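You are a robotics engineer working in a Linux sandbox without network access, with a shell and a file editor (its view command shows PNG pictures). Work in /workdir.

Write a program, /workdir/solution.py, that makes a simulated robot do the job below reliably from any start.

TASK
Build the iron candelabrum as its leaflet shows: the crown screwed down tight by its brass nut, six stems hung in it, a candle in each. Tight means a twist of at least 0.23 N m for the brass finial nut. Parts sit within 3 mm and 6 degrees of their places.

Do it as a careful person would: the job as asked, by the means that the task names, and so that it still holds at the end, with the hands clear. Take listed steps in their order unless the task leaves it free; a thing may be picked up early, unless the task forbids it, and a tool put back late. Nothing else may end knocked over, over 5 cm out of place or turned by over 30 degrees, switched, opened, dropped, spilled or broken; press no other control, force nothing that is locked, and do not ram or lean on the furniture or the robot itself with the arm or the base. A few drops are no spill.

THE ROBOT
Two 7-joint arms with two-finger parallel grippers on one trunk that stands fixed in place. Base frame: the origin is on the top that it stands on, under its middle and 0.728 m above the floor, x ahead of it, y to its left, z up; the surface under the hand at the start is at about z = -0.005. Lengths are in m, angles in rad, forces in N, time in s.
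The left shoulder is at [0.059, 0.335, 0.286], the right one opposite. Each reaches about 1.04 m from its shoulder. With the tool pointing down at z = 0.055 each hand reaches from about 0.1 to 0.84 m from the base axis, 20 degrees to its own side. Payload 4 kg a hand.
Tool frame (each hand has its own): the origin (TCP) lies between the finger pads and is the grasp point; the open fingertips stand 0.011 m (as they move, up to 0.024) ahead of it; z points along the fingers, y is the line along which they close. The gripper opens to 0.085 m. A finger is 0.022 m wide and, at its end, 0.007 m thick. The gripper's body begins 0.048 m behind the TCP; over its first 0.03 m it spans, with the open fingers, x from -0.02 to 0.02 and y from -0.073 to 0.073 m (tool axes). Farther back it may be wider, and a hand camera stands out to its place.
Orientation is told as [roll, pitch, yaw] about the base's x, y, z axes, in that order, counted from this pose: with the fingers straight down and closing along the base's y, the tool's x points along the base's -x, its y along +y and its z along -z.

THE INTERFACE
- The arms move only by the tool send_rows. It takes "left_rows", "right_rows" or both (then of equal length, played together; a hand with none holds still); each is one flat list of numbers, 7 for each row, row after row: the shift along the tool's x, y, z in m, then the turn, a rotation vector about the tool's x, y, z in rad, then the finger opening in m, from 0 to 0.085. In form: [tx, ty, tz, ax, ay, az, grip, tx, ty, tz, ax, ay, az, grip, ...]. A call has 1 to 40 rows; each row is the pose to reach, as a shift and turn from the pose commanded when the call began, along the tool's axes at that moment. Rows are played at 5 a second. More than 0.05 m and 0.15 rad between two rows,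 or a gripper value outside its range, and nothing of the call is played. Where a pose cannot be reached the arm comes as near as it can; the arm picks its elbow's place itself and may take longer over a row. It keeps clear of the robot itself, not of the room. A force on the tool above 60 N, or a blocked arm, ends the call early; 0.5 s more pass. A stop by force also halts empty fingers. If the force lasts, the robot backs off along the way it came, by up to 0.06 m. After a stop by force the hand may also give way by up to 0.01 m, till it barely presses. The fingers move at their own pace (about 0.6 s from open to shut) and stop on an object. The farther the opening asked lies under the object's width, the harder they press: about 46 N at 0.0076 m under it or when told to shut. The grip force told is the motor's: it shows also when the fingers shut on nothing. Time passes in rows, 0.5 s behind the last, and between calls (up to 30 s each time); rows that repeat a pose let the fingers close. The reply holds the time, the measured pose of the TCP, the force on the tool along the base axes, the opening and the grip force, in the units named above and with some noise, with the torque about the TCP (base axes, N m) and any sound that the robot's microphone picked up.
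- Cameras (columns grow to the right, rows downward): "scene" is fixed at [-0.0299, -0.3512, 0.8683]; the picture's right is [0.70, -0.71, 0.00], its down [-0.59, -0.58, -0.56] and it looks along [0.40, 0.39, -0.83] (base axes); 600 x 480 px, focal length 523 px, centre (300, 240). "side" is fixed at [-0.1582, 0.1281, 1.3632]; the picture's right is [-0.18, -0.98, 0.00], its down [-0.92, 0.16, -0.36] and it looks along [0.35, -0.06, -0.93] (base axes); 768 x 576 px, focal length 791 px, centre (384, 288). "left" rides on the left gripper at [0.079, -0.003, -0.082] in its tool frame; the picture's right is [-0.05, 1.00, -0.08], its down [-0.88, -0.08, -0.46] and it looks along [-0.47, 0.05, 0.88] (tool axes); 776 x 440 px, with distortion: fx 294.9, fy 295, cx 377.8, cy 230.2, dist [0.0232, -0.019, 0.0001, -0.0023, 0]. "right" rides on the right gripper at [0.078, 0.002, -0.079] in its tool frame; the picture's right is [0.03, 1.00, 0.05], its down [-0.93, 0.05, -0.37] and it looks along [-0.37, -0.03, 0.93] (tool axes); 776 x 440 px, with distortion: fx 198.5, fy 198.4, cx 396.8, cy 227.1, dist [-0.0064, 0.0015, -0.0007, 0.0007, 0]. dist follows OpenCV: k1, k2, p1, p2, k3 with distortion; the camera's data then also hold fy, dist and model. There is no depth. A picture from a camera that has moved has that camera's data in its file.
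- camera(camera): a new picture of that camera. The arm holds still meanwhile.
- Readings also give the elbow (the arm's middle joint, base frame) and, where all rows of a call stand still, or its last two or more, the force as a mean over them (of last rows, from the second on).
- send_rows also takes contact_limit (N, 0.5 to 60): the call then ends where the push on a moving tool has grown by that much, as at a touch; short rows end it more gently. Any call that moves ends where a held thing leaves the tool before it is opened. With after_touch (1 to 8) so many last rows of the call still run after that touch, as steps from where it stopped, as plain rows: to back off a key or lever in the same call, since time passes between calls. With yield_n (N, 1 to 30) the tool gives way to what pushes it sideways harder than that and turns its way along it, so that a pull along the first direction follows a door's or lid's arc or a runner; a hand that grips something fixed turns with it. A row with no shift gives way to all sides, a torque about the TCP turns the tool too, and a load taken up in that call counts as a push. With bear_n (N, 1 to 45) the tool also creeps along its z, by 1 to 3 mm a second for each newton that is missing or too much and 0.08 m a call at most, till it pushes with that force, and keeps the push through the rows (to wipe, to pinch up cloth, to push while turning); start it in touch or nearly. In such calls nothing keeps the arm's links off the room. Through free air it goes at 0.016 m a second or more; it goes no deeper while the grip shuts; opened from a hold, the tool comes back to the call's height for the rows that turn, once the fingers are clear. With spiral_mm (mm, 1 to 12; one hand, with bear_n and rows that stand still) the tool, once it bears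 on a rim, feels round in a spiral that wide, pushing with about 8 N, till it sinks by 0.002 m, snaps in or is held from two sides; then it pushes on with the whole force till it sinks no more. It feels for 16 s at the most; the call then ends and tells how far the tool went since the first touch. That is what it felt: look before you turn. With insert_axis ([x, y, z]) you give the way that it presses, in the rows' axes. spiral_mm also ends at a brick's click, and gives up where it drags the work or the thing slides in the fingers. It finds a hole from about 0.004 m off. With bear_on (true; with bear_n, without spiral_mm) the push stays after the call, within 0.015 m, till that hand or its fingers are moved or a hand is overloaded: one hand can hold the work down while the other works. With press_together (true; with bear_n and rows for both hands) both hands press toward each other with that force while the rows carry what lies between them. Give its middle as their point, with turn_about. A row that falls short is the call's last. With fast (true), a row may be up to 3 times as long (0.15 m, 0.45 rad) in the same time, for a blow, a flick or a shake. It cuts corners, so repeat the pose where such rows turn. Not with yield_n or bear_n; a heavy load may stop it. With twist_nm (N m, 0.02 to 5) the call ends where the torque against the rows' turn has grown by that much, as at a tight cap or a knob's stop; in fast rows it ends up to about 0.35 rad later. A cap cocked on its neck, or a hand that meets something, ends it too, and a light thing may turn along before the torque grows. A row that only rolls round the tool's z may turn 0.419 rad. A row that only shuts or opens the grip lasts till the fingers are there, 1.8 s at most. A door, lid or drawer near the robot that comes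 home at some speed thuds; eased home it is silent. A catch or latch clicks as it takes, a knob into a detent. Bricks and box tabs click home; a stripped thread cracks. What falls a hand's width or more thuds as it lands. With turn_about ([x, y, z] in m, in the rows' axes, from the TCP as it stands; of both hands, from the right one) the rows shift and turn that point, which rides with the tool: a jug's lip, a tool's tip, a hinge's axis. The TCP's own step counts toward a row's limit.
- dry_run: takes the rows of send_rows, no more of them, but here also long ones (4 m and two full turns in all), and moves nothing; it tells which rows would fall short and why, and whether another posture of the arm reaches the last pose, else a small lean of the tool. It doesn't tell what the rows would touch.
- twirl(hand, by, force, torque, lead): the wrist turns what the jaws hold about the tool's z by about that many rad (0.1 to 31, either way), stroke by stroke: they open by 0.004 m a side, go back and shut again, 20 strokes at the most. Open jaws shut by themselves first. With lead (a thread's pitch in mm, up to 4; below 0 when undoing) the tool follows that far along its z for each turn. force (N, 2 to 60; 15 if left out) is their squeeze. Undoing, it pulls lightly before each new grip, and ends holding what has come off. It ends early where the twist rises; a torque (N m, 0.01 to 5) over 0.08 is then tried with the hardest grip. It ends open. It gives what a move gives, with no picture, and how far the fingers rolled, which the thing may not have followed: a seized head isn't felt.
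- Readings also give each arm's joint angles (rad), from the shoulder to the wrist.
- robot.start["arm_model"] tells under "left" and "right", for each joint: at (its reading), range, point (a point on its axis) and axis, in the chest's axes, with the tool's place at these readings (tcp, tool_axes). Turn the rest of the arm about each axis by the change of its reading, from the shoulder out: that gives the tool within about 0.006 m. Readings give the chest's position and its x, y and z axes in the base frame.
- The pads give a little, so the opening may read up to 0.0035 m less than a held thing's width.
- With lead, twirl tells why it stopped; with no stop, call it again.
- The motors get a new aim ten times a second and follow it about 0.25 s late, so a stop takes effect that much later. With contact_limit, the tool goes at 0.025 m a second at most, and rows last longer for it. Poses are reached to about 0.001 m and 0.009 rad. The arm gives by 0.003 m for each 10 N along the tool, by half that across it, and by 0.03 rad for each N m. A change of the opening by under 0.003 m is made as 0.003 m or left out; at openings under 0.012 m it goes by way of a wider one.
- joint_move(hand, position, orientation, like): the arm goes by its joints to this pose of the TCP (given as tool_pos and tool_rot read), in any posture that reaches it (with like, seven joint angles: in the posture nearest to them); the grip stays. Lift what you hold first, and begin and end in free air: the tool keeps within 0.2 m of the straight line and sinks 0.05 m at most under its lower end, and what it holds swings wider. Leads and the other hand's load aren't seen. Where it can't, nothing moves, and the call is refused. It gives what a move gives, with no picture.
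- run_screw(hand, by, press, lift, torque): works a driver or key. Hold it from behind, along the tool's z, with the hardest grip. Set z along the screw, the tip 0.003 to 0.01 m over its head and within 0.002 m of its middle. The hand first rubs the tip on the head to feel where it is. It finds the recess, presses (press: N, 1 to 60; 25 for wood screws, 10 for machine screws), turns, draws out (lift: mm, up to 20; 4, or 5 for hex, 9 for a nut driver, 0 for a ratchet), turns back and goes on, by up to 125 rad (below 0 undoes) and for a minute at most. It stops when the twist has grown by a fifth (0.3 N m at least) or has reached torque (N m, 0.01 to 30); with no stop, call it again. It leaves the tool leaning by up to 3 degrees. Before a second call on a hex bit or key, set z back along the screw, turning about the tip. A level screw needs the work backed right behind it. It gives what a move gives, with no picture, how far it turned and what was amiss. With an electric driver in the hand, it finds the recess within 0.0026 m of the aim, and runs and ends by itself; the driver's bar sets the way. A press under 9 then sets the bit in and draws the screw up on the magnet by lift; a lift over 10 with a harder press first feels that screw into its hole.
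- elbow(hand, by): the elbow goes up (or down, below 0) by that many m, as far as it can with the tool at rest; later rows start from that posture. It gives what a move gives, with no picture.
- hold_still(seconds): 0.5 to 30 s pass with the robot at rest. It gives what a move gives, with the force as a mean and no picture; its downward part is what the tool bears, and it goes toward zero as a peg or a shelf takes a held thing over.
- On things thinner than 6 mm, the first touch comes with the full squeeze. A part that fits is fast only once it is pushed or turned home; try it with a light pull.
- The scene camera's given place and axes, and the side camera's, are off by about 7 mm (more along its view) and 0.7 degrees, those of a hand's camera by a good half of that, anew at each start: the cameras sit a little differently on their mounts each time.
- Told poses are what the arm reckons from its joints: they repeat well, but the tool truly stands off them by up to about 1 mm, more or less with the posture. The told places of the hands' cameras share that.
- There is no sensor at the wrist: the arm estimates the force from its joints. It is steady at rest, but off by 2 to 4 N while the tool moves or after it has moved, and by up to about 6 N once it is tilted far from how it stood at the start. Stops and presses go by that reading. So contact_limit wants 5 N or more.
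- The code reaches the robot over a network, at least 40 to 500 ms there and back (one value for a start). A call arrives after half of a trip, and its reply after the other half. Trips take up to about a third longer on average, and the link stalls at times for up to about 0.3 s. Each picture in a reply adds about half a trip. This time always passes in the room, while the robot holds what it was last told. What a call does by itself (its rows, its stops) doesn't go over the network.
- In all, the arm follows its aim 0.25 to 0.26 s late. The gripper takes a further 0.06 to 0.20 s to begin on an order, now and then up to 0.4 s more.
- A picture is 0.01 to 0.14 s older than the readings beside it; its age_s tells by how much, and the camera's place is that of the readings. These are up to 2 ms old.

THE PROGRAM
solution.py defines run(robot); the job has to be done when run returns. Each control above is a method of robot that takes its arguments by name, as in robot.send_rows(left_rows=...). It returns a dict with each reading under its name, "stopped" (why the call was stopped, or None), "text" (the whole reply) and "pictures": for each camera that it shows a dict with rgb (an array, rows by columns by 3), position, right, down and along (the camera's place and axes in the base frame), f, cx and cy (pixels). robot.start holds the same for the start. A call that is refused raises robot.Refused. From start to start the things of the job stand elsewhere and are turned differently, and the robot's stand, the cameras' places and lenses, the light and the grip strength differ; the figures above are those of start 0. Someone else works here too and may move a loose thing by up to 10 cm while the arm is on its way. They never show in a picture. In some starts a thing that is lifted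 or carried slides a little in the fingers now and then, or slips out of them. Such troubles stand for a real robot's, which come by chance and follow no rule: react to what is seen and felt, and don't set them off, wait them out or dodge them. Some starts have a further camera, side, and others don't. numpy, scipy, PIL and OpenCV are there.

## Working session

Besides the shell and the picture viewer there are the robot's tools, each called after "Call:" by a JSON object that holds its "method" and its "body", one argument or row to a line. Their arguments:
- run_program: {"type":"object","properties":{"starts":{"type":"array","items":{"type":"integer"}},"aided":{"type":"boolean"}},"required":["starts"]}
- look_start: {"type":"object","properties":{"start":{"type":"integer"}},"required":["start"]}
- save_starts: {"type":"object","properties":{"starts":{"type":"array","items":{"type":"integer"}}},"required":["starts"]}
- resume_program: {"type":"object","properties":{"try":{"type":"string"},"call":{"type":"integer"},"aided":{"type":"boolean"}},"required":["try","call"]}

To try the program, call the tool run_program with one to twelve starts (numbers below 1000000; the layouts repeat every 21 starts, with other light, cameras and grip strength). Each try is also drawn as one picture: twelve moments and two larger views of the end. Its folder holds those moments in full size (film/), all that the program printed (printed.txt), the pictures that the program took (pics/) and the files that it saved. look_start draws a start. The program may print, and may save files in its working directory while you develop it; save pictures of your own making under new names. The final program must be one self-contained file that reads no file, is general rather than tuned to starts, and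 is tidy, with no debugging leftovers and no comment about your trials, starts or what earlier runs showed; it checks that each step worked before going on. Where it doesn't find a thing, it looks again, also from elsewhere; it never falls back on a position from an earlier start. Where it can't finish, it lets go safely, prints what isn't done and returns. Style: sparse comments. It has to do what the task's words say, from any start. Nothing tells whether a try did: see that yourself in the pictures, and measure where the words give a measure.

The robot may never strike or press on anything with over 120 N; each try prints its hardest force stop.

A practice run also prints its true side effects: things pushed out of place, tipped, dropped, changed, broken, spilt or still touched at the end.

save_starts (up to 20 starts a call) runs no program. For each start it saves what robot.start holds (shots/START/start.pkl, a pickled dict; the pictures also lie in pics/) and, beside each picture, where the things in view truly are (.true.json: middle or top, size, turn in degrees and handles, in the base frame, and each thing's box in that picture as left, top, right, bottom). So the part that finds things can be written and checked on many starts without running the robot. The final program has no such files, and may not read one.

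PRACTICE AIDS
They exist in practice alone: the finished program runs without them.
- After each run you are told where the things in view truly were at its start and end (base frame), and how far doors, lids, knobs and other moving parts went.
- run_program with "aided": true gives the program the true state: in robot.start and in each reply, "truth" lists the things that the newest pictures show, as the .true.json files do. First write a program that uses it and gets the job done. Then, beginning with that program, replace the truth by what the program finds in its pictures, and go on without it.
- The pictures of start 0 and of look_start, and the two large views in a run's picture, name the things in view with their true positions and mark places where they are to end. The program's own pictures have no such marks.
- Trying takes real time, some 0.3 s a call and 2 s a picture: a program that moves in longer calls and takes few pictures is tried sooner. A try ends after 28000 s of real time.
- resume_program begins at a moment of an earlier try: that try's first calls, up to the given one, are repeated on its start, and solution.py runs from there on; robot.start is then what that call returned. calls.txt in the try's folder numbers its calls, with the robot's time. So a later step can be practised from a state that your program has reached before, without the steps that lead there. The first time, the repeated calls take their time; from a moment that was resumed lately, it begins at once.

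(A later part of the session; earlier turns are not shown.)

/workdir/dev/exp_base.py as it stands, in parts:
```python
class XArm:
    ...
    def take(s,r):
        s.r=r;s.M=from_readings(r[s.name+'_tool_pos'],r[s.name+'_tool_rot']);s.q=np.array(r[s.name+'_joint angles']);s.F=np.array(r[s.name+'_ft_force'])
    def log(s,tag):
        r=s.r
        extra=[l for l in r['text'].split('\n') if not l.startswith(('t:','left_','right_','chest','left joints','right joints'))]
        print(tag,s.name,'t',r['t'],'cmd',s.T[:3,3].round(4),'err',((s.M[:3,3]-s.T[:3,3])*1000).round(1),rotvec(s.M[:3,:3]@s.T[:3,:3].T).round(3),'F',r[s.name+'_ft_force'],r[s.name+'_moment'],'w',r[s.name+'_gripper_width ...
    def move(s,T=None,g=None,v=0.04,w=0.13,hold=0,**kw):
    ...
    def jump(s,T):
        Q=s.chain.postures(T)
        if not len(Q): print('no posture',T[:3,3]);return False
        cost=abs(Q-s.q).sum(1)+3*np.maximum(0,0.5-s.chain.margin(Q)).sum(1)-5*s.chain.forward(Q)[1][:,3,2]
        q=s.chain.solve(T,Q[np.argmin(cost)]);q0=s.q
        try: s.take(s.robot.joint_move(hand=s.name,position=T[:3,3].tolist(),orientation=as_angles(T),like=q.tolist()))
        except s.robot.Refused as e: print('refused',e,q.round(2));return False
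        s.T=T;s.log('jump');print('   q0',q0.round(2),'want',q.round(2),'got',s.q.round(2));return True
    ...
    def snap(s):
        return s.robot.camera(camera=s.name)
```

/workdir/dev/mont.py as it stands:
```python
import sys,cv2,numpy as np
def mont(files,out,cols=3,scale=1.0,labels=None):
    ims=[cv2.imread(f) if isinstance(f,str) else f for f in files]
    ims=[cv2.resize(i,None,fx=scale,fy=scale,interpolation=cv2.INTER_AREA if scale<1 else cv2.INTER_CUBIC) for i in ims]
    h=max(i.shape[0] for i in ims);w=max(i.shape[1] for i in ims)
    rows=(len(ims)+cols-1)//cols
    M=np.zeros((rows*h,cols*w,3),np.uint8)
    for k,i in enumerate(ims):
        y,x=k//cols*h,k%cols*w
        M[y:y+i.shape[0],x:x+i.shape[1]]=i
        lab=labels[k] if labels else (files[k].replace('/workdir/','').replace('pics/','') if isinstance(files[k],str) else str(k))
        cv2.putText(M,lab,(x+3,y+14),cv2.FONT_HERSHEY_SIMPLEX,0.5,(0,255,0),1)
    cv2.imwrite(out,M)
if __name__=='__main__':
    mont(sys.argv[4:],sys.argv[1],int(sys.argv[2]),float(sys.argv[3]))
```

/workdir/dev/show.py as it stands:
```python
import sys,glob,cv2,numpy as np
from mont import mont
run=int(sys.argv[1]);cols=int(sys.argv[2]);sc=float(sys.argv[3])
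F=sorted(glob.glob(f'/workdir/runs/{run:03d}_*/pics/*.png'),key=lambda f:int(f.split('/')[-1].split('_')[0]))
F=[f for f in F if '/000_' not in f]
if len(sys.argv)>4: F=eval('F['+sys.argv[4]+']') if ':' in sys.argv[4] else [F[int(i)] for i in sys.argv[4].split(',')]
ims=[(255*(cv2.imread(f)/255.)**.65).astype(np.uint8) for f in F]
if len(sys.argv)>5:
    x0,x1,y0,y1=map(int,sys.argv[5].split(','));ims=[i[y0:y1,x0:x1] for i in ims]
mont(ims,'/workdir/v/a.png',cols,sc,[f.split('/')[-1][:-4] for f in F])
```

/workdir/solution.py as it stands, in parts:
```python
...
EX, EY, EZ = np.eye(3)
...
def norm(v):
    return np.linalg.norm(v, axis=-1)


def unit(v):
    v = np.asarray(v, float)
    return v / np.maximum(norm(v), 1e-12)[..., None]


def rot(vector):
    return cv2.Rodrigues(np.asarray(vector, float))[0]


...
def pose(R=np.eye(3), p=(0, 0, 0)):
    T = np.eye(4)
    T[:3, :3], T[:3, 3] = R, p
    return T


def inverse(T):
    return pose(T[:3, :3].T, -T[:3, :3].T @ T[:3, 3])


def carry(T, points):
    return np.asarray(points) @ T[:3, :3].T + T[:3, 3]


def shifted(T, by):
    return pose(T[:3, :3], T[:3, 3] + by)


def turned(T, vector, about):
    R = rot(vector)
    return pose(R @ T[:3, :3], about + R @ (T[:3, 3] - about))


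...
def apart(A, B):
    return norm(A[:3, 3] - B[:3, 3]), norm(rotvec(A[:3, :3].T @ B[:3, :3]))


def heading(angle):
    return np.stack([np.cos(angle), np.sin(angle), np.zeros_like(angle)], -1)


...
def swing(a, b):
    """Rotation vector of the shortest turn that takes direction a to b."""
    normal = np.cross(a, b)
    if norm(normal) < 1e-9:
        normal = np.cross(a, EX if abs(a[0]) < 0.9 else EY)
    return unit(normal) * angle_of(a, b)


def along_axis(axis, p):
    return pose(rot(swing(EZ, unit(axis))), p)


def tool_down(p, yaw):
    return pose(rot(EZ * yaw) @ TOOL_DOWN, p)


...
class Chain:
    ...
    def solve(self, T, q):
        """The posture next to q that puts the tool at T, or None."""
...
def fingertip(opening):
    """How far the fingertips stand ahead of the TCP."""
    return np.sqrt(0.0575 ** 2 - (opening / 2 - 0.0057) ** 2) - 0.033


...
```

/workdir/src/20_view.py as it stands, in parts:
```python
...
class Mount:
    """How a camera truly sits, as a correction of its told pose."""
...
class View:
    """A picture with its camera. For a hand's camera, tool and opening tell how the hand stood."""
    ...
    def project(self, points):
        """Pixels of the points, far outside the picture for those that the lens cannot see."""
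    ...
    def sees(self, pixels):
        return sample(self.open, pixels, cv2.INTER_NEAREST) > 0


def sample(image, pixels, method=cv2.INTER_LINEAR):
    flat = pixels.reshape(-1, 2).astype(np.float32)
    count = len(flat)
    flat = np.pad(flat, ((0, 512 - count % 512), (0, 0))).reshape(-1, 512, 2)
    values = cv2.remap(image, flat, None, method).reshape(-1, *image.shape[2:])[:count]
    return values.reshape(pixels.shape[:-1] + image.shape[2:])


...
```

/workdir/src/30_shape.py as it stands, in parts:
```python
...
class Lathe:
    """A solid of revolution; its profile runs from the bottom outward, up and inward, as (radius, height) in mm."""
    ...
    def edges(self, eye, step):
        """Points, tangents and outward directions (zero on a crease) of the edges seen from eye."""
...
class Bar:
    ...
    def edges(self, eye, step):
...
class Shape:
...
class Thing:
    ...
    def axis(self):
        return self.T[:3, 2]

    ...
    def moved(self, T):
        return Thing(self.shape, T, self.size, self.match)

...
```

View /workdir/v/a.png

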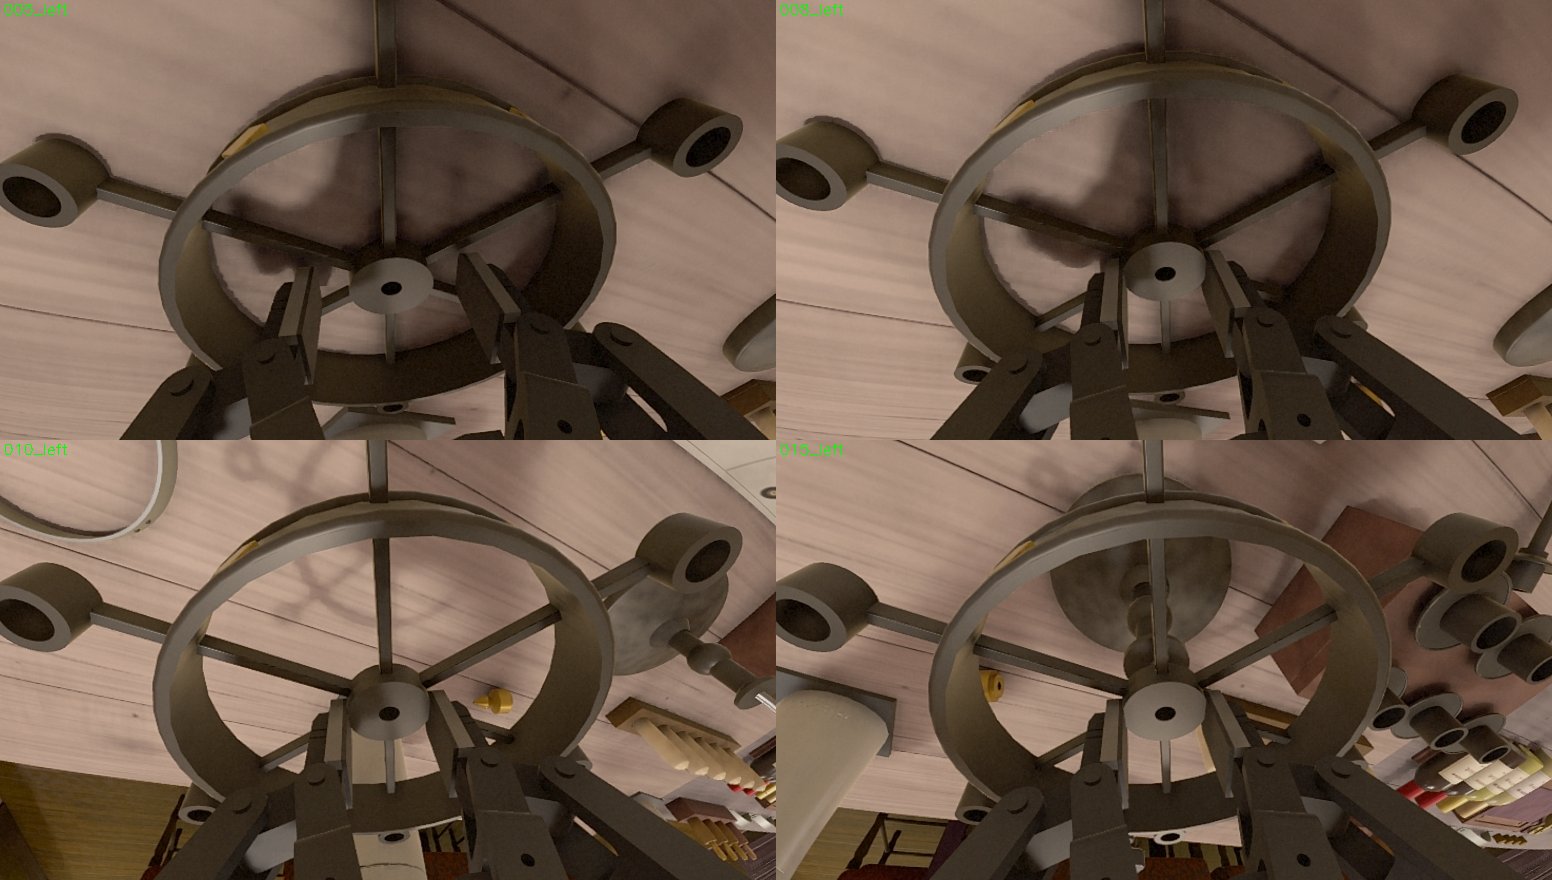

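```bash
cd /workdir; cat > src/35_parts.py <<'E'
def arc(radius, height, start, end, count):
    return [(radius * np.cos(a), height + radius * np.sin(a)) for a in np.radians(np.linspace(start, end, count))]


def tube(inner, outer, height, at=(0, 0, 0)):
    return Lathe([(inner, 0), (outer, 0), (outer, height), (inner, height), (inner, 0)], at)


# Nominal measures of the kit; one size factor, found in the pictures, scales them all.
COLLAR_TOP, STUD_TOP = 0.1204, 0.1458
HUB_TOP, EYE_TOP, RING_TOP, RING_RADIUS = 0.0113, 0.0154, 0.0268, 0.0740
NUT_TOP = 0.045
STEM_SEAT, CUP_FLOOR, CUP_TOP = 0.0776, 0.0897, 0.111
CANDLE_TOP, CANDLE_PITCH = 0.0915, 0.0483
RACK_TOP, STRIP_TOP, STRIP_FLOOR = 0.092, 0.0233, 0.0057
EYES = 0.1111 * heading(np.arange(6) * np.pi / 3)
RACK_HOLES = np.array([(0.0696 * i, 0.0348 * j, RACK_TOP) for i in (-1, 0, 1) for j in (-1, 1)])
STRIP_HOLES = np.array([(CANDLE_PITCH * (i - 2.5), 0, STRIP_FLOOR) for i in range(6)])

FOOT = Shape('foot', [Lathe([(0, 0), (72.2, 0), (72.2, 10), (19.5, 24.5), (8.95, 36.4), *arc(14.5, 72.8, -51, 51, 6),
                             (8.95, 111.4), (17.3, 116.5), (17.3, 120.4), (3.7, 120.4), (3.7, 145.8), (0, 145.8)])], 0.003)
CROWN = Shape('crown', [tube(72.3, 76.5, 26.8), tube(4.26, 17.35, 11.3)] + [tube(6.37, 10.03, 15.4, at) for at in EYES]
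              + [Bar((17, -2.25, 0), (101.5, 2.25, 6.4), k * np.pi / 3) for k in range(6)], 0.005)
NUT = Shape('nut', [Lathe([(0, 0), (11.4, 0), (11.4, 3.5), (15.4, 3.5), (15.4, 17.2), (5.6, 21.8), (8.9, 28.2),
                           (8.9, 31.2), (1, 45), (0, 45)])], 0.002)
STEM = Shape('stem', [Lathe([(0, 0), *arc(4.9, 4.9, -60, 50, 4), (5.75, 60.2), (5.75, 77.6), (9.9, 77.6), (9.9, 82.3),
                             (25.9, 87.7), (25.9, 89.9), (12.65, 89.7), (12.65, 111), (10.03, 111), (10.03, 89.7),
                             (0, 89.7)])], 0.0025)
CANDLE = Shape('candle', [Lathe([(0, 0), (9.65, 0), (9.65, 83), (1.2, 91.5), (0, 91.5)])], 0.002)
RACK = Shape('rack', [Bar((-106.2, -59.8, 79), (106.2, 59.8, 92)), Bar((-106.2, -59.8, 0), (-93.1, 59.8, 79.6)),
                      Bar((93.1, -59.8, 0), (106.2, 59.8, 79.6))], 0.008)
STRIP = Shape('strip', [Bar((-144.9, -21.2, 0), (144.9, 21.2, 23.3))], 0.008)


E
cat > src/40_fit.py <<'E'
# ---------------------------------------------------------------- fitting a shape to pictures

SCATTER = np.random.default_rng(0).normal(size=(900, 7)) * np.linspace(0, 1, 900)[:, None] ** 0.25


def slack(shift, lift=None, lean=0.0, spin=0.0, size=0.0):
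    """How far a thing may be from a guess: three shifts, three turns and its size."""
    return np.array([shift, shift, shift if lift is None else lift, lean, lean, spin, size])


class Evidence:
    """The edge strength across each expected edge of a thing, and how a change of pose moves these edges."""
    BINS = 20

    def __init__(self, thing, views, others, pivot, frame, spread, thin=1):
        self.rows = []
        for number, view in enumerate(views):
            if not view.sees(view.project(thing.points()[::len(thing.shape.points) // 12])).any():
                continue
            points, normals, outline = thing.edges(view, others, thin)
            pixels = view.project(points + np.vstack([np.zeros(3), 1e-4 * np.eye(3)])[:, None])
            seen = view.sees(pixels[0])
            if seen.sum() < 6:
                continue
            points, normals, outline, pixels = points[seen], normals[seen], outline[seen], pixels[:, seen]
            gain = np.sum((pixels[1:] - pixels[0]) * normals, -1).T / 1e-4
            J = np.c_[gain @ frame, np.cross(points - pivot, gain) @ frame, np.sum(gain * (points - thing.T[:3, 3]), 1)]
            pitch = np.clip(2.5 * norm(J * spread) / self.BINS, 0.35, 1.6)
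            across = (pitch[:, None] * np.arange(-self.BINS - 1, self.BINS + 2))[..., None] * normals[:, None]
            lanes = np.array([-1.2, 0, 1.2])[:, None, None, None] * (normals[:, None, ::-1] * (1, -1))
            spots = pixels[0][:, None] + across
            tones = sample(view.tones, spots + lanes)
            middle = tones.mean(axis=0)
            slope = (middle[:, 2:] - middle[:, :-2]) / (2 * pitch[:, None, None]).astype(np.float32)
            power = np.mean(slope ** 2, -1) * view.sees(spots[:, 1:-1])
            askew = np.mean((tones[2] - tones[0])[:, 1:-1] ** 2, -1) / 2.4 ** 2
            strength = power / (power + 6 * askew + (0.025 * middle[:, 1:-1].mean(axis=-1) + 1.0) ** 2)
            self.rows.append((J, pitch, np.sqrt(power), strength, slope.mean(axis=-1), outline, np.full(len(J), number)))
        if self.rows:
            self.J, self.pitch, steep, strength, self.rise, self.outline, self.view = map(np.concatenate, zip(*self.rows))
            before, here, after = steep[:, :-2], steep[:, 1:-1], steep[:, 2:]
            self.peaks = strength[:, 1:-1] * ((here >= before) & (here > after))
            self.peaks *= np.minimum(1, 2 * here / (ndimage.maximum_filter1d(here, 15, axis=1) + 1e-6))
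            self.offsets = self.pitch[:, None] * (np.arange(1 - self.BINS, self.BINS)
                                                  + np.clip(0.5 * (after - before) / (2 * here - before - after + 1e-6), -0.5, 0.5))

    def scores(self, changes, blur):
        soft = ndimage.grey_dilation(self.peaks, structure=-(np.arange(-4, 5)[None] / (2.0 * blur)) ** 2, mode='constant')
        soft[:, [0, -1]] = soft.mean(axis=1, keepdims=True)
        bins = (changes @ (self.J / self.pitch[:, None]).T + self.BINS - 0.5).clip(0, 2 * self.BINS - 2).astype(int)
        return soft[np.arange(len(soft)), bins].mean(axis=1)

    def nearest(self, change, width):
        miss = self.offsets - (self.J @ change)[:, None]
        weight = self.peaks * np.exp(-0.5 * (miss / width) ** 2)
        best = np.arange(len(miss)), weight.argmax(axis=1)
        return self.offsets[best], weight[best]


def fit(guess, views, free, others=(), frame=np.eye(3), pivot=None, searches=2, thin=1):
    """The thing as the views show it near a guess; its match tells what share of its edges were found."""
    pivot = guess.points().mean(axis=0) if pivot is None else pivot
    others = [o for o in others if o is not guess and norm(o.T[:3, 3] - pivot) < 0.25]
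    total = np.zeros(7)

    def changed():
        return Thing(guess.shape, shifted(turned(guess.T, frame @ total[3:6], pivot), frame @ total[:3]),
                     guess.size * (1 + total[6]))

    for stage in range(searches + 2):
        searching = stage < searches
        spread = free * 0.4 ** stage * searching
        seen = Evidence(changed(), views, others, pivot + frame @ total[:3], frame, spread, thin * (2 if searching else 1))
        if not seen.rows:
            return Thing(guess.shape, guess.T, guess.size)
        change = np.zeros(7)
        if searching:
            for share, blur in ((1, 1.8), (0.45, 1.2), (0.2, 0.9)):
                trials = change + SCATTER * spread * share
                doubt = 0.004 * np.sum(((total + trials) / (free + 1e-9)) ** 2, 1)
                change = trials[np.argmax(seen.scores(trials, blur) - doubt)]
        else:
            for width in (1.3, 1.0, 0.8, 0.7):
                offsets, weight = seen.nearest(change, width)
                A = seen.J * free
                change = free * np.linalg.solve((A.T * weight) @ A + 2 * np.eye(7),
                                                (A.T * weight) @ offsets - 2 * total / (free + 1e-9))
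        total += change
    thing = changed()
    weight, worth = seen.nearest(change, 0.9)[1], np.where(seen.outline, 1, 0.3)
    thing.match = float(weight @ worth / (worth.sum() + 12 / thin))
    return thing


def fit_held(guess, views, tool, others=(), loose=1.0):
    """Between the flat pads a thing can slide and swing, but hardly move across them."""
    free = np.array([0.003 * loose, 0.0004, 0.003 * loose, 0.012, 0.06 * loose, 0.012, 0])
    return fit(guess, views, free, others, tool[:3, :3], carry(tool, EZ * 0.012))


E
cat >> dev/exp_base.py <<'E'
MOUNT={k:Mount() for k in ('left','right')}
MOUNT['left'].fix=np.array([-5.4,3.2,1.5,2.2,-1.4,2.1])/1000;MOUNT['right'].fix=np.array([-4.7,5.1,4.4,2.4,1.6,0.8])/1000
def see(A):
    r=A.snap();A.truth=r.get('truth',[]);return View(r['pictures'][A.name],MOUNT[A.name],A.M,A.r[A.name+'_gripper_width'])
def tell(tag,t,A=None):
    print('  ##',tag,(t.T[:3,3]*1000).round(1),'ax',t.axis.round(3),'m',round(t.match,2),[(x['centre'],x['yaw'],x['tilt']) for x in (A.truth if A else []) if x['name'].split()[-1] in (t.shape.name,'ring' if t.shape is CROWN else '') and norm(np.array(x['centre'])-t.points().mean(0))<.04]);return t
def held(A,t,tool0):
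    g=t.moved(A.M@inverse(tool0)@t.T);f=fit_held(g,[see(A)],A.M);tell('held',f,A);print('     shift in tool',(A.M[:3,:3].T@(f.T[:3,3]-g.T[:3,3])*1000).round(2));return f
def bring(A,t,p):
    return shifted(turned(A.M,swing(t.axis,EZ),t.T[:3,3]),p-t.T[:3,3])
E
sed -i "s/,r\['stopped'\] or '',extra or '')/,extra or '')/; s/;print('   q0'.*;return True/;return True/" dev/exp_base.py
cat > dev/e2.py <<'E'
def run(robot):
    L=XArm(robot,'left');R=XArm(robot,'right');pi=np.pi;tz=-0.0048
    c=np.array([.2459,.4301,tz]);f=np.array([.3456,.1243,tz]);a=np.radians(-87.7+90+30)
    cr=Thing(CROWN,pose(rot(EZ*np.radians(-87.7)),c),1)
    a=np.radians(-87.7+90)
    G=tool_down(c+heading(a)*RING_RADIUS+EZ*(0.002+fingertip(0.004)),a+pi/2)
    L.jump(shifted(G,EZ*.15));L.move(g=0.03,hold=2);L.move(G,v=.02,hold=2);cr=tell('crown',fit(cr,[see(L)],slack(.002,.001,.005,.02)),L);M0=L.M
    L.move(g=0.0,hold=4);cr=held(L,cr,M0);M0=L.M
    L.move(shifted(G,EZ*0.17),v=.02,hold=4);cr=held(L,cr,M0);M0=L.M
    H=turned(bring(L,cr,f+EZ*(STUD_TOP+.02)),EZ*1.4,f)
    L.jump(shifted(H,[-.03,.15,.02]));L.jump(H);L.move(hold=2);cr=held(L,cr,M0);M0=L.M
    ft=tell('foot',fit(Thing(FOOT,pose(p=f),1),[see(L)],slack(.002,.0005),[cr]),L)
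    L.move(bring(L,cr,f+EZ*(STUD_TOP+.003)),v=.005,hold=3)
    L.move(shifted(L.T,-EZ*.032),v=.002,contact_limit=6);cr=held(L,cr,M0);R.snap()
    if cr.T[2,3]>0.13:
        L.move(hold=3,bear_n=8,spiral_mm=3);cr=held(L,cr,L.M)
        L.move(shifted(L.T,-EZ*.03),v=.002,contact_limit=6)
    L.move(g=0.02,hold=3);L.move(shifted(L.T,EZ*.08),v=.02,hold=1)
    cr=tell('crown',fit(cr,[see(L)],slack(.003,.003,.02,.02)),L)
    L.move(shifted(L.T,EZ*.15));L.jump(tool_down([0.3,0.5,0.35],2.5))
    # nut
    ax=heading(np.radians(120));nut=Thing(NUT,along_axis(ax,[.1901,.1968,.0107]),1)
    d=-(ax+EZ)/2**.5
    R.jump(tool_down([0.25,0.15,0.3],4.0));R.move(tool_down([0.18,0.2,0.12],4.0),hold=1)
    nut=tell('nut',fit(nut,[see(R)],slack(.004,.0003,.005,.1)),R)
E
cat src/{00,10,15,20,30,35,40}*.py dev/exp_base.py dev/e2.py > solution.py
```

```text
(no output)
```

Call:
{"method": "run_program", "body": {
  "starts": [0],
  "aided": true
}}

```text
start 0: the program ran to its end; ended at 52 s after 25 calls; force stops 0; side effects: none; picture: runs/006_start0/film.png
truly, at the start (base frame, m): candelabrum foot middle [0.346, 0.125, 0.068], turned 40.0 degrees; iron crown ring middle [0.246, 0.43, 0.008], turned -88.0 degrees; iron candle stem middle [0.38, -0.032, 0.065], turned -84.0 degrees; thin dinner candle middle [0.247, -0.003, 0.046], turned -84.0 degrees; iron candle stem middle [0.387, -0.101, 0.065], turned -84.0 degrees; thin dinner candle middle [0.252, -0.051, 0.046], turned -84.0 degrees; iron candle stem middle [0.394, -0.17, 0.065], turned -84.0 degrees; thin dinner candle middle [0.257, -0.099, 0.046], turned -84.0 degrees; iron candle stem middle [0.449, -0.024, 0.065], turned -84.0 degrees; thin dinner candle middle [0.262, -0.147, 0.046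], turned -84.0 degrees; iron candle stem middle [0.456, -0.094, 0.065], turned -84.0 degrees; thin dinner candle middle [0.267, -0.195, 0.046], turned -84.0 degrees; iron candle stem middle [0.553, -0.141, 0.012], turned 133.0 degrees; thin dinner candle middle [0.272, -0.243, 0.046], turned -84.0 degrees; brass finial nut middle [0.18, 0.217, 0.01], turned 121.0 degrees; candelabrum leaflet middle [0.538, 0.282, 0.118], turned -80.0 degrees
truly, at the end (base frame, m): candelabrum foot middle [0.346, 0.125, 0.068], turned 40.0 degrees; iron crown ring middle [0.346, 0.125, 0.129], turned -8.0 degrees; iron candle stem middle [0.38, -0.032, 0.065], turned -84.0 degrees; thin dinner candle middle [0.247, -0.003, 0.046], turned -84.0 degrees; iron candle stem middle [0.387, -0.101, 0.065], turned -84.0 degrees; thin dinner candle middle [0.252, -0.051, 0.046], turned -84.0 degrees; iron candle stem middle [0.394, -0.17, 0.065], turned -84.0 degrees; thin dinner candle middle [0.257, -0.099, 0.046], turned -84.0 degrees; iron candle stem middle [0.449, -0.024, 0.065], turned -84.0 degrees; thin dinner candle middle [0.262, -0.147, 0.046], turned -84.0 degrees; iron candle stem middle [0.456, -0.094, 0.065], turned -84.0 degrees; thin dinner candle middle [0.267, -0.195, 0.046], turned -84.0 degrees; iron candle stem middle [0.553, -0.141, 0.012], turned 133.0 degrees; thin dinner candle middle [0.272, -0.243, 0.046], turned -84.0 degrees; brass finial nut middle [0.18, 0.217, 0.01], turned 121.0 degrees; candelabrum leaflet middle [0.538, 0.282, 0.118], turned -80.0 degrees
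ve left t 13.2 cmd [0.3198 0.4331 0.1916] err [ 0.5 -0.4  0.4] [ 0.    -0.002 -0.004] F [0.4, 0.8, -6.5] [-0.16, -0.32, -0.03] w 0.0015 40.4 
  ## held [247.  430.1 164.7] ax [-0.017 -0.001  1.   ] m 0.78 [([0.247, 0.43, 0.178], -88.0, 1)]
     shift in tool [ 0.13 -0.42  1.02]
jump left t 19.2 cmd [0.3256 0.3474 0.2071] err [-0.3  0.4 -0.5] [ 0.001 -0.002 -0.005] F [-0.3, 0.9, -7.5] [0.32, -0.07, 0.02] w 0.0015 39.9 
jump left t 21.5 cmd [0.3556 0.1974 0.1871] err [-0.3  0.3 -0.6] [-0.003  0.003 -0.003] F [0.4, 1.6, -5.4] [0.29, -0.01, 0.05] w 0.0015 39.9 
move left t 22.7 cmd [0.3556 0.1974 0.1871] err [-0.2  0.7 -0.5] [-0.003  0.001 -0.003] F [0.5, 1.6, -5.4] [0.31, 0.01, 0.06] w 0.0015 40.3 
  ## held [345.6 125.2 161.2] ax [ 0.003 -0.001  1.   ] m 0.68 [([0.346, 0.125, 0.174], -8.0, 0)]
     shift in tool [ 0.31 -0.34 -0.44]
  ## foot [345.7 124.5  -4.5] ax [0. 0. 1.] m 0.66 []
move left t 25.4 cmd [0.3554 0.1972 0.1694] err [-0.4  0.2 -0.3] [0.001 0.003 0.   ] F [0.9, -1.2, -6.0] [0.6, 0.11, -0.04] w 0.0015 40.1 
move left t 29.3 cmd [0.3554 0.1972 0.1374] err [0.  0.9 4. ] [-0.005  0.    -0.002] F [1.0, -0.9, -5.7] [0.51, 0.02, 0.04] w 0.0015 40.6 ["stopped in row 16 (left hand): the force on the tool changed by as much as was asked; the commanded pose now lies on the row's line, as far along as the tool got"]
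  ## held [345.3 125.  116.3] ax [0.    0.006 1.   ] m 0.68 [([0.346, 0.125, 0.129], -8.0, 1)]
     shift in tool [-0.15  0.07  0.1 ]
move left t 31.5 cmd [0.3554 0.1981 0.1414] err [ 0.  -0.8 -0.6] [ 0.004 -0.002  0.   ] F [0.1, 0.1, 0.0] [-0.03, -0.13, 0.02] w 0.0201 0.1 
move left t 33.2 cmd [0.3554 0.1981 0.2214] err [-0.2 -0.8  0.2] [ 0.004 -0.002  0.   ] F [1.3, 0.3, -2.2] [-0.03, 0.14, -0.04] w 0.0201 0.1 
  ## crown [345.8 124.8 115.9] ax [ 0.    -0.002  1.   ] m 0.71 [([0.346, 0.125, 0.129], -8.0, 0)]
move left t 35.0 cmd [0.3554 0.1981 0.3714] err [-0.3 -1.3  0. ] [ 0.004 -0.004  0.   ] F [0.8, 1.3, -1.1] [-0.26, 0.05, 0.11] w 0.0201 0.0 
jump left t 40.2 cmd [0.3  0.5  0.35] err [-0.1 -0.1  0.3] [-0.004  0.     0.004] F [1.1, -0.2, 0.7] [0.04, 0.0, -0.07] w 0.0201 0.0 
jump right t 49.8 cmd [0.25 0.15 0.3 ] err [ 0.6  0.1 -0.2] [-0.002  0.002  0.002] F [2.9, -1.4, -1.4] [0.14, 0.38, 0.07] w 0.0853 0.1 
move right t 51.8 cmd [0.18 0.2  0.12] err [-0.4  0.4  0.1] [-0.002  0.001  0.002] F [0.5, -1.7, -0.5] [0.04, -0.05, 0.07] w 0.0853 0.1 
  ## nut [190.5 196.6  10.7] ax [-0.483  0.876 -0.   ] m 0.46 [([0.18, 0.217, 0.01], 121.0, 90)]
```

```bash
cd /workdir; cat >> dev/exp_base.py <<'E'
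def grip_pose(t,toward,tilt,floor,width,flip=1,past=0.007):
    "toward: unit direction across the axis on which the hand stands"
    a=t.axis;u=unit(toward-(toward@a)*a);z=-(np.cos(tilt)*a+np.sin(tilt)*u);y=np.cross(a,u)*flip
    C=t.T[:3,3]+a*(floor+0.011*np.sin(tilt))-u*past*np.sin(tilt)
    return pose(np.stack([np.cross(y,z),y,z],1),C-z*fingertip(width))
E
cat > dev/e3.py <<'E'
def run(robot):
    print(list(robot.start))
    L=XArm(robot,'left');R=XArm(robot,'right');pi=np.pi;tz=-0.0048;f=np.array([.3456,.1243,tz])
    nut=Thing(NUT,along_axis([-.483,.876,0],[.1905,.1966,.0107]),1)
    G=min((grip_pose(nut,EZ,pi/2,0,.03,s) for s in (1,-1)),key=lambda T:apart(T,R.T)[1])
    R.move(shifted(G,EZ*.06),g=.05);R.move(G,v=.015,hold=1);nut=tell('nut',fit(nut,[see(R)],slack(.002,.0003,.005,.05)),R);M0=R.M
    R.move(g=0.0,hold=3);nut=held(R,nut,M0);M0=R.M
    R.move(shifted(G,EZ*.05),v=.02)
    spot=np.array([0.2,0.1,0]);D=shifted(turned(np.eye(4),EZ*np.radians(-215),nut.T[:3,3]),[.16-.19,0.2-.1966,0])
    print(R.r['text'])
    D=shifted(turned(np.eye(4),EZ*np.radians(-100),nut.T[:3,3]),[.14-.19,0.0-.1966-.0,0])
    D=shifted(turned(np.eye(4),EZ*np.radians(-180+5),nut.T[:3,3]),[.17-.19,0.14-.1966,0])
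    D=shifted(turned(np.eye(4),EZ*np.radians(150),nut.T[:3,3]),[.16-.19,0.05-.1966,0])
    R.move(shifted(G,EZ*.17),v=.02)
    R.jump(shifted(D@G,EZ*.17));R.move(shifted(D@G,EZ*.01),v=.02);R.move(shifted(D@G,-EZ*.003),v=.002,contact_limit=6);nut=held(R,nut,M0)
    R.move(g=.05,hold=2);R.move(shifted(R.T,EZ*.17))
    G=grip_pose(nut,EZ,pi/4,0.002,.03,1)
    R.jump(shifted(G,EZ*.15));R.move(shifted(G,-G[:3,2]*.03));R.move(G,v=.015,hold=1);nut=tell('nut',fit(nut,[see(R)],slack(.002,.0003,.005,.05)),R);M0=R.M
    R.move(g=0.0,hold=3);R.move(shifted(G,EZ*.1),v=.02,hold=1);nut=held(R,nut,M0);M0=R.M
    H=bring(R,nut,np.array([.16,.03,tz]))
    R.move(shifted(H,EZ*.1));R.move(shifted(H,EZ*.01),v=.02);R.move(shifted(H,-EZ*.003),v=.002,contact_limit=6);nut=held(R,nut,M0)
    R.move(g=.05,hold=2);R.move(shifted(R.T,-R.T[:3,2]*.03+EZ*.03),v=.015);v1=see(R);R.move(shifted(R.T,EZ*.1))
    G=tool_down(nut.T[:3,3]+EZ*(.004+fingertip(.03)),pi/2*3)
    R.jump(shifted(G,EZ*.15));R.move(shifted(G,EZ*.06),hold=1);nut=tell('nut',fit(nut,[v1,see(R)],slack(.002,.0003)),R)
    nut=nut.moved(pose(p=nut.T[:3,3]))
    G=tool_down(nut.T[:3,3]+EZ*(.004+fingertip(.03)),pi/2*3)
    R.move(G,v=.015,hold=1);M0=R.M;R.move(g=0.0,hold=3);R.move(shifted(G,EZ*.2),v=.03,hold=1);nut=held(R,nut,M0);M0=R.M
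    R.move(shifted(R.M,f+EZ*(STUD_TOP+.03)-nut.T[:3,3]),hold=1);nut=held(R,nut,M0);M0=R.M
    cr=Thing(CROWN,pose(rot(EZ*np.radians(-7.8)),f+EZ*COLLAR_TOP),1);v=see(R)
    tell('crown',fit(cr,[v],slack(.002,.0005,0,.02),[nut]),R)
    R.move(shifted(R.M,f+EZ*(STUD_TOP+.004)-nut.T[:3,3]),v=.01,hold=1)
    R.move(shifted(R.T,-EZ*.02),v=.002,contact_limit=6);nut=held(R,nut,M0);M0=R.M
    R.move(hold=3,bear_n=6,spiral_mm=2);nut=held(R,nut,M0);M0=R.M
    for k in range(2):
        R.take(robot.twirl(hand='right',by=12,force=20,lead=1.25,torque=0.3));R.T=R.M;R.g=R.r['right_gripper_width'];R.log('twirl');print(R.q)
        v=see(R);nut=tell('nut',fit(nut,[v],slack(.001,.004)),R);print([(x['name'][-5:],x['yaw']) for x in R.truth if x['name'][-4:] in('foot','ring')])
E
cat src/{00,10,15,20,30,35,40}*.py dev/exp_base.py dev/e3.py > solution.py
```

```text
(no output)
```

Call:
{"method": "resume_program", "body": {
  "try": "006_start0",
  "call": 24,
  "aided": true
}}

```text
start 0: the program ran to its end; ended at 140 s after 46 calls; force stops 0; side effects: cb foot is still touched; picture: runs/007_start0/film.png
truly, at the start (base frame, m): candelabrum foot middle [0.346, 0.125, 0.068], turned 40.0 degrees; iron crown ring middle [0.246, 0.43, 0.008], turned -88.0 degrees; iron candle stem middle [0.38, -0.032, 0.065], turned -84.0 degrees; thin dinner candle middle [0.247, -0.003, 0.046], turned -84.0 degrees; iron candle stem middle [0.387, -0.101, 0.065], turned -84.0 degrees; thin dinner candle middle [0.252, -0.051, 0.046], turned -84.0 degrees; iron candle stem middle [0.394, -0.17, 0.065], turned -84.0 degrees; thin dinner candle middle [0.257, -0.099, 0.046], turned -84.0 degrees; iron candle stem middle [0.449, -0.024, 0.065], turned -84.0 degrees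; thin dinner candle middle [0.262, -0.147, 0.046], turned -84.0 degrees; iron candle stem middle [0.456, -0.094, 0.065], turned -84.0 degrees; thin dinner candle middle [0.267, -0.195, 0.046], turned -84.0 degrees; iron candle stem middle [0.553, -0.141, 0.012], turned 133.0 degrees; thin dinner candle middle [0.272, -0.243, 0.046], turned -84.0 degrees; brass finial nut middle [0.18, 0.217, 0.01], turned 121.0 degrees; candelabrum leaflet middle [0.538, 0.282, 0.118], turned -80.0 degrees
truly, at the end (base frame, m): candelabrum foot middle [0.346, 0.125, 0.068], turned 40.0 degrees; iron crown ring middle [0.346, 0.125, 0.129], turned -8.0 degrees; iron candle stem middle [0.38, -0.032, 0.065], turned -84.0 degrees; thin dinner candle middle [0.247, -0.003, 0.046], turned -84.0 degrees; iron candle stem middle [0.387, -0.101, 0.065], turned -84.0 degrees; thin dinner candle middle [0.252, -0.051, 0.046], turned -84.0 degrees; iron candle stem middle [0.394, -0.17, 0.065], turned -84.0 degrees; thin dinner candle middle [0.257, -0.099, 0.046], turned -84.0 degrees; iron candle stem middle [0.449, -0.024, 0.065], turned -84.0 degrees; thin dinner candle middle [0.262, -0.147, 0.046], turned -84.0 degrees; iron candle stem middle [0.456, -0.094, 0.065], turned -84.0 degrees; thin dinner candle middle [0.267, -0.195, 0.046], turned -84.0 degrees; iron candle stem middle [0.553, -0.141, 0.012], turned 133.0 degrees; thin dinner candle middle [0.272, -0.243, 0.046], turned -84.0 degrees; brass finial nut middle [0.162, 0.029, 0.01], turned -1.0 degrees; candelabrum leaflet middle [0.538, 0.282, 0.118], turned -80.0 degrees
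.5] [0.1, 0.21, -0.02] w 0.0505 0.1 
  ## nut [161.4  22.3  69.5] ax [-0.002 -0.24   0.971] m 0.1 []
move right t 106.3 cmd [0.1614 0.0223 0.0973] err [-0.1 -0.5 -0.4] [-0.003  0.    -0.   ] F [1.3, -0.4, 0.9] [-0.01, 0.19, 0.04] w 0.0505 0.2 
move right t 108.5 cmd [0.1614 0.0223 0.0973] err [-0.2 -0.4 -0.3] [-0.003  0.    -0.   ] F [1.3, -0.4, 0.9] [0.0, 0.18, 0.04] w 0.0 35.7 
move right t 110.8 cmd [0.1614 0.0223 0.2973] err [-0.2 -0.9  0.7] [-0.001  0.    -0.   ] F [0.0, -0.5, -2.3] [0.0, 0.04, 0.0] w 0.0 35.4 
  ## held [161.3  21.9 270.6] ax [-0.    -0.002  1.   ] m 0.0 []
     shift in tool [0. 0. 0.]
move right t 113.2 cmd [0.3455 0.1238 0.1984] err [ 0.1 -0.1 -0.7] [-0.002  0.002 -0.   ] F [1.0, -2.4, -0.5] [0.3, 0.13, 0.03] w 0.0 35.9 
  ## held [345.7 124.2 170.3] ax [ 0.002 -0.     1.   ] m 0.0 []
     shift in tool [0. 0. 0.]
  ## crown [345.6 124.8 115.6] ax [0. 0. 1.] m 0.73 [([0.346, 0.125, 0.129], -8.0, 0)]
move right t 115.3 cmd [0.3455 0.1238 0.1724] err [-0.1 -0.1 -0.2] [-0.    -0.002  0.   ] F [0.8, -0.3, -1.3] [-0.15, 0.17, 0.0] w 0.0 35.9 
move right t 117.3 cmd [0.3455 0.1238 0.1524] err [ 0.2  0.6 12. ] [0. 0. 0.] F [-0.2, -1.3, 0.1] [0.12, -0.03, 0.08] w 0.0 35.8 ["stopped in row 7 (right hand): the force on the tool changed by as much as was asked; the commanded pose now lies on the row's line, as far along as the tool got"]
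  ## held [345.8 124.9 137. ] ax [ 0.002 -0.     1.   ] m 0.0 []
     shift in tool [0. 0. 0.]
move right t 134.8 cmd [0.3457 0.1244 0.1644] err [-1.7  2.3 -0.2] [ 0.001 -0.006 -0.002] F [1.3, -4.5, 3.0] [0.39, -0.07, 0.07] w 0.0 36.1 ['the right tool went since the first touch: [-0.0018, 0.0025, 0.0001]']
  ## held [344.3 127.2 136.8] ax [-0.004 -0.001  1.   ] m 0.0 []
     shift in tool [0. 0. 0.]
twirl right t 137.2 cmd [0.3438 0.1267 0.1642] err [0. 0. 0.] [0. 0. 0.] F [-0.2, -3.5, -1.4] [0.44, -0.04, 0.06] w 0.0 36.1 ['fingers rolled: 0.0', 'strokes: 0', 'stopped: the jaws are shut, and hold nothing']
[ 1.04   0.661  0.049  1.384 -0.031  1.1    0.583]
  ## nut [344.3 127.2 136.8] ax [-0.004 -0.001  1.   ] m 0.0 []
[(' foot', 40.0), (' ring', -8.0)]
twirl right t 139.7 cmd [0.3439 0.1268 0.1642] err [0. 0. 0.] [0. 0. 0.] F [-0.1, -3.0, -1.8] [0.42, -0.04, 0.06] w 0.0 36.0 ['fingers rolled: 0.0', 'strokes: 0', 'stopped: the jaws are shut, and hold nothing']
[ 1.04   0.661  0.049  1.384 -0.031  1.1    0.583]
  ## nut [344.3 127.2 136.8] ax [-0.004 -0.001  1.   ] m 0.0 []
[(' foot', 40.0), (' ring', -8.0)]
```

```bash
cd /workdir; head -42 runs/007_start0/printed.txt | sed 's/\[[-0-9. ]*\] F/F/; s/the force on the tool changed.*//' | cut -c1-230; python3 dev/show.py 7 4 0.6 -14:-6
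```

```text
['stopped', 'text', 't', 'left_tool_pos', 'left_tool_rot', 'left_ft_force', 'left_moment', 'left_gripper_width', 'left_grasp_force', 'left_joint angles', 'left_elbow', 'right_tool_pos', 'right_tool_rot', 'right_ft_force', 'right_m
move right t 54.5 cmd [0.1852 0.2062 0.0874] err [ 0.1 -0.7 -0.4] F [0.1, -1.0, 0.7] [0.08, 0.19, 0.07] w 0.0499 0.1 
move right t 56.2 cmd [0.1852 0.2062 0.0274] err [ 0.6 -0.2  0.1] F [-0.1, -1.6, 1.0] [0.07, 0.02, 0.13] w 0.0505 0.0 
  ## nut [189.8 196.9  10.6] ax [-0.472  0.881 -0.   ] m 0.64 [([0.18, 0.217, 0.01], 121.0, 90)]
move right t 58.3 cmd [0.1852 0.2062 0.0274] err [ 0.5 -0.3 -0. ] F [-0.1, -1.9, 1.1] [0.1, 0.0, 0.14] w 0.0307 45.8 
  ## held [190.  197.   10.4] ax [-0.47   0.883  0.001] m 0.61 [([0.18, 0.217, 0.01], -152.0, 90)]
     shift in tool [-0.02  0.31  0.13]
move right t 59.8 cmd [0.1852 0.2062 0.0774] err [ 0.4  0.1 -0.2] F [2.3, -1.8, -4.1] [0.18, 0.4, -0.06] w 0.0307 45.7 
t: 59.8
left_tool_pos: [0.3, 0.4999, 0.3505]
left_tool_rot: [0.004, 0.002, 2.503]
left_ft_force: [1.0, -0.2, 0.7]
left_moment: [0.03, -0.03, -0.06]
left_gripper_width: 0.0201
left_grasp_force: 0.1
left_joint angles: [-0.45, -0.044, 0.164, 1.761, 0.005, 1.426, 1.251]
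left_elbow: [0.0419, 0.3267, 0.706]
right_tool_pos: [0.1856, 0.2063, 0.0772]
right_tool_rot: [0.002, -0.003, -1.068]
right_ft_force: [2.3, -1.8, -4.1]
right_moment: [0.18, 0.4, -0.06]
right_gripper_width: 0.0307
right_grasp_force: 45.7
right_joint angles: [0.927, 0.967, -0.813, 1.407, 0.744, 1.091, 0.202]
right_elbow: [0.2723, -0.0601, 0.529]
right joints allow a turn about the tool's z of: [4.363, -3.142]
chest position: [-0.0001, -0.0001, 0.2858]
chest axes: [[1.0, 0.0, 0.0], [0.0, 1.0, 0.0], [0.0, 0.0, 1.0]]
move right t 61.7 cmd [0.1852 0.2062 0.1974] err [-0.3 -0.4  0.7] F [0.3, -2.5, -2.8] [0.32, -0.07, -0.11] w 0.0307 45.9 
jump right t 69.3 cmd [0.1595 0.0399 0.1974] err [-0.   0.1 -0.3] F [0.2, -1.9, -1.5] [0.3, 0.09, 0.13] w 0.0307 45.4 
move right t 71.5 cmd [0.1595 0.0399 0.0374] err [-0.1 -0.4 -0.9] F [1.1, -2.7, -0.2] [0.38, 0.18, 0.01] w 0.0307 45.6 
move right t 74.0 cmd [0.1595 0.0399 0.0244] err [-0.1  0.9  2.9] F [1.5, -0.9, -0.5] [0.16, 0.26, 0.03] w 0.0307 46.0 ["stopped in row 7 (right hand): 
  ## held [159.9  50.7  10.5] ax [-0.033 -0.999  0.006] m 0.61 [([0.159, 0.03, 0.01], 19.0, 90)]
     shift in tool [-0.12  0.23 -0.27]
move right t 75.9 cmd [0.1594 0.0408 0.0273] err [ 0.4 -0.9  0.1] F [0.7, 0.3, -0.2] [-0.06, 0.17, 0.03] w 0.0499 0.0 
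move right t 77.6 cmd [0.1594 0.0408 0.1973] err [-0.2 -1.5  0.9] F [-0.6, -2.2, -2.2] [0.17, -0.07, -0.03] w 0.0499 0.0 
no posture [0.15902165 0.02422938 0.17247238]
move right t 80.1 cmd [0.1583 0.0032 0.0438] err [ 0.2 12.5 54.7] F [0.3, -0.4, -1.2] [0.13, -0.06, 0.2] w 0.0499 0.0 ['right hand out of reach, approached as far as the arm can: row 5 (row 5: joint 4 at its end (1 is at the shoul
move right t 81.0 cmd [0.159  0.0242 0.0225] err [ 0.4 -7.  75.3] F [2.0, -0.5, -0.8] [0.16, 0.16, 0.22] w 0.0499 0.1 ['right hand out of reach, approached as far as the arm can: row 1 (row 1: joint 4 at its end (1 is at the shoul
  ## nut [162.2  50.2  10.4] ax [-0.018 -1.     0.006] m 0.6 [([0.162, 0.029, 0.01], -1.0, 90)]
move right t 83.2 cmd [0.1594 0.0172 0.0978] err [ 0.1  0.3 -0.3] F [-0.4, -1.3, -1.3] [0.3, -0.1, 0.09] w 0.0 37.0 
move right t 84.0 cmd [0.159  0.0242 0.1225] err [  1.   -5.3 -22.9] F [0.8, -0.8, -0.7] [0.12, 0.08, 0.18] w 0.0 37.6 ['right hand out of reach, approached as far as the arm can: row 1 (row 1: joint 4 at its end (1 is at the shou
```

View /workdir/v/a.png

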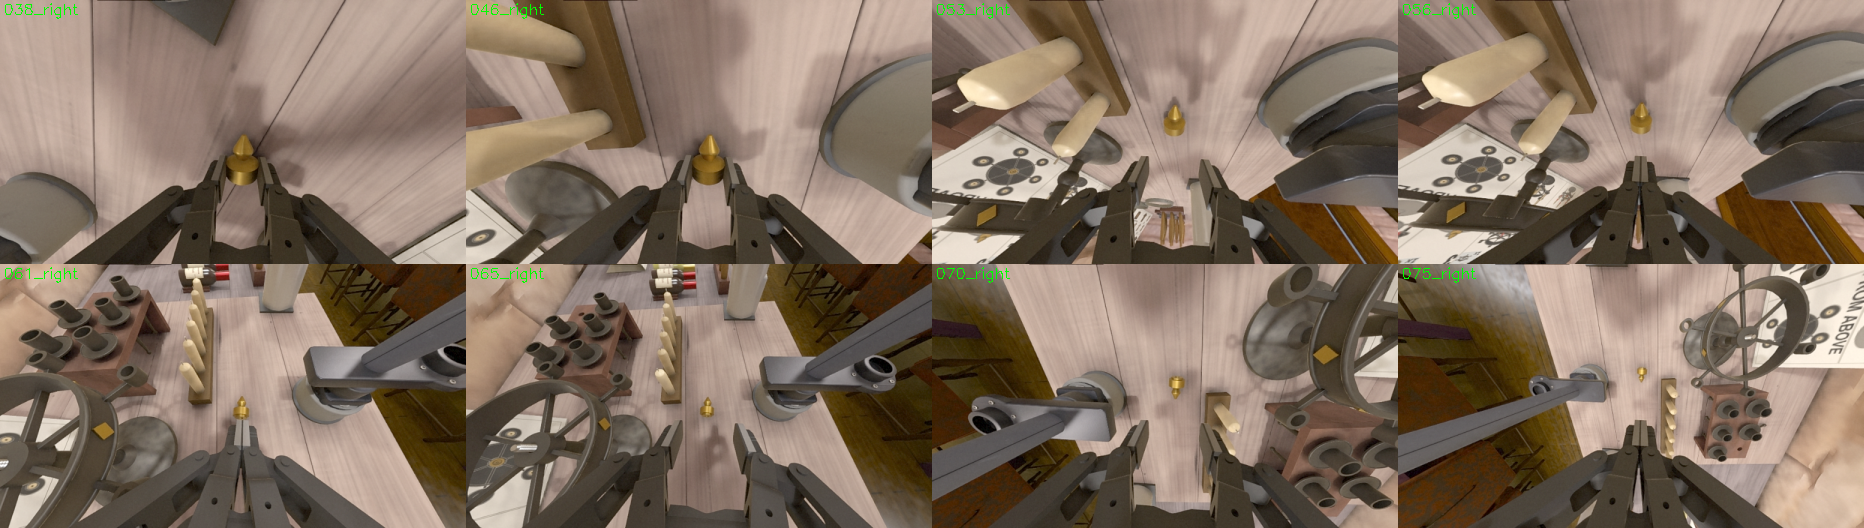

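```bash
cd /workdir; sed -i "s/\[.16-.19,0.05-.1966,0\]/[.16-.19,0.2-.1966,0]/; /print(R.r\['text'\])/d; /print(list(robot.start))/d" dev/e3.py
sed -i "s/    H=bring(R,nut,np.array(\[.16,.03,tz\]))/    sp=np.array([.16,.2,tz]);H=turned(bring(R,nut,sp),EZ*(pi+.1),sp)/; s/    R.move(shifted(H,EZ\*.1));/    R.jump(shifted(H,EZ*.1));/" dev/e3.py
sed -i "s/^        extra=\[l for/        extra=[l.replace(\"the force on the tool changed by as much as was asked; the commanded pose now lies on the row's line, as far along as the tool got\",'TOUCH') for/; s/,rotvec(s.M\[:3,:3\]@s.T\[:3,:3\].T).round(3)//" dev/exp_base.py
cat >> dev/e3.py <<'E'
    R.move(g=.05,hold=2);R.move(shifted(R.T,EZ*.15))
    S=Thing(STEM,pose(p=[.3935,-.1704,tz+.0144]),1)
    G=grip_pose(S,EX,0,.093,.025,1)
    R.jump(shifted(G,EZ*.15));R.move(shifted(G,EZ*.03),hold=1);S=tell('stem',fit(S,[see(R)],slack(.002,.0005,.02)),R)
    G=grip_pose(S,EX,0,.093,.025,1);R.move(G,v=.015,hold=1);M0=R.M;R.move(g=0.0,hold=3);R.move(shifted(G,EZ*.16),v=.02,hold=1);S=held(R,S,M0);M0=R.M
    eye=carry(cr.T,EYES[5]+EZ*EYE_TOP)
    R.move(bring(R,S,eye+EZ*.03),hold=1);S=held(R,S,M0);M0=R.M;cr=tell('crown',fit(cr,[see(R)],slack(.002,.0005,0,.1),[S]),R);eye=carry(cr.T,EYES[5]+EZ*EYE_TOP)
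    R.move(bring(R,S,eye+EZ*.003),v=.01);R.move(shifted(R.T,-EZ*.085),v=.005,contact_limit=6);S=held(R,S,M0)
    R.move(g=.04,hold=2);R.move(shifted(R.T,EZ*.04),v=.015,hold=1);S=tell('stem',fit(S,[see(R)],slack(.001,.001,.03),[cr]),R);R.move(shifted(R.T,EZ*.08))
    C=Thing(CANDLE,pose(p=[.2614,-.1478,.001]),1)
    G=grip_pose(C,EX,0,.062,.019,1)
    R.move(shifted(G,EZ*.17));R.move(shifted(G,EZ*.04),hold=1);C=tell('candle',fit(C,[see(R)],slack(.002,.0003,.01)),R)
    G=grip_pose(C,EX,0,.062,.019,1);R.move(G,v=.015,hold=1);M0=R.M;R.move(g=0.015,hold=3);R.move(shifted(G,EZ*.03),v=.005);R.move(shifted(G,EZ*.2),v=.02,hold=1);C=held(R,C,M0);M0=R.M
    R.move(bring(R,C,S.at(CUP_TOP+.03)),hold=1);C=held(R,C,M0);M0=R.M;S=tell('stem',fit(S,[see(R)],slack(.001,.0003,.01),[cr,C]),R)
    R.move(bring(R,C,S.at(CUP_TOP+.004)),v=.01,hold=1);C=held(R,C,M0);M0=R.M
    R.move(shifted(R.T,-EZ*.03),v=.002,contact_limit=6);C=held(R,C,M0);M0=R.M
    R.move(hold=3,bear_n=6,spiral_mm=2);C=held(R,C,M0);M0=R.M
    R.move(g=.035,hold=2);R.move(shifted(R.T,EZ*.06),v=.015,hold=1);tell('candle',fit(C,[see(R)],slack(.001,.003,.03),[S]),R);print(' '*4000)
E
cat src/{00,10,15,20,30,35,40}*.py dev/exp_base.py dev/e3.py > solution.py
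```

```text
(no output)
```

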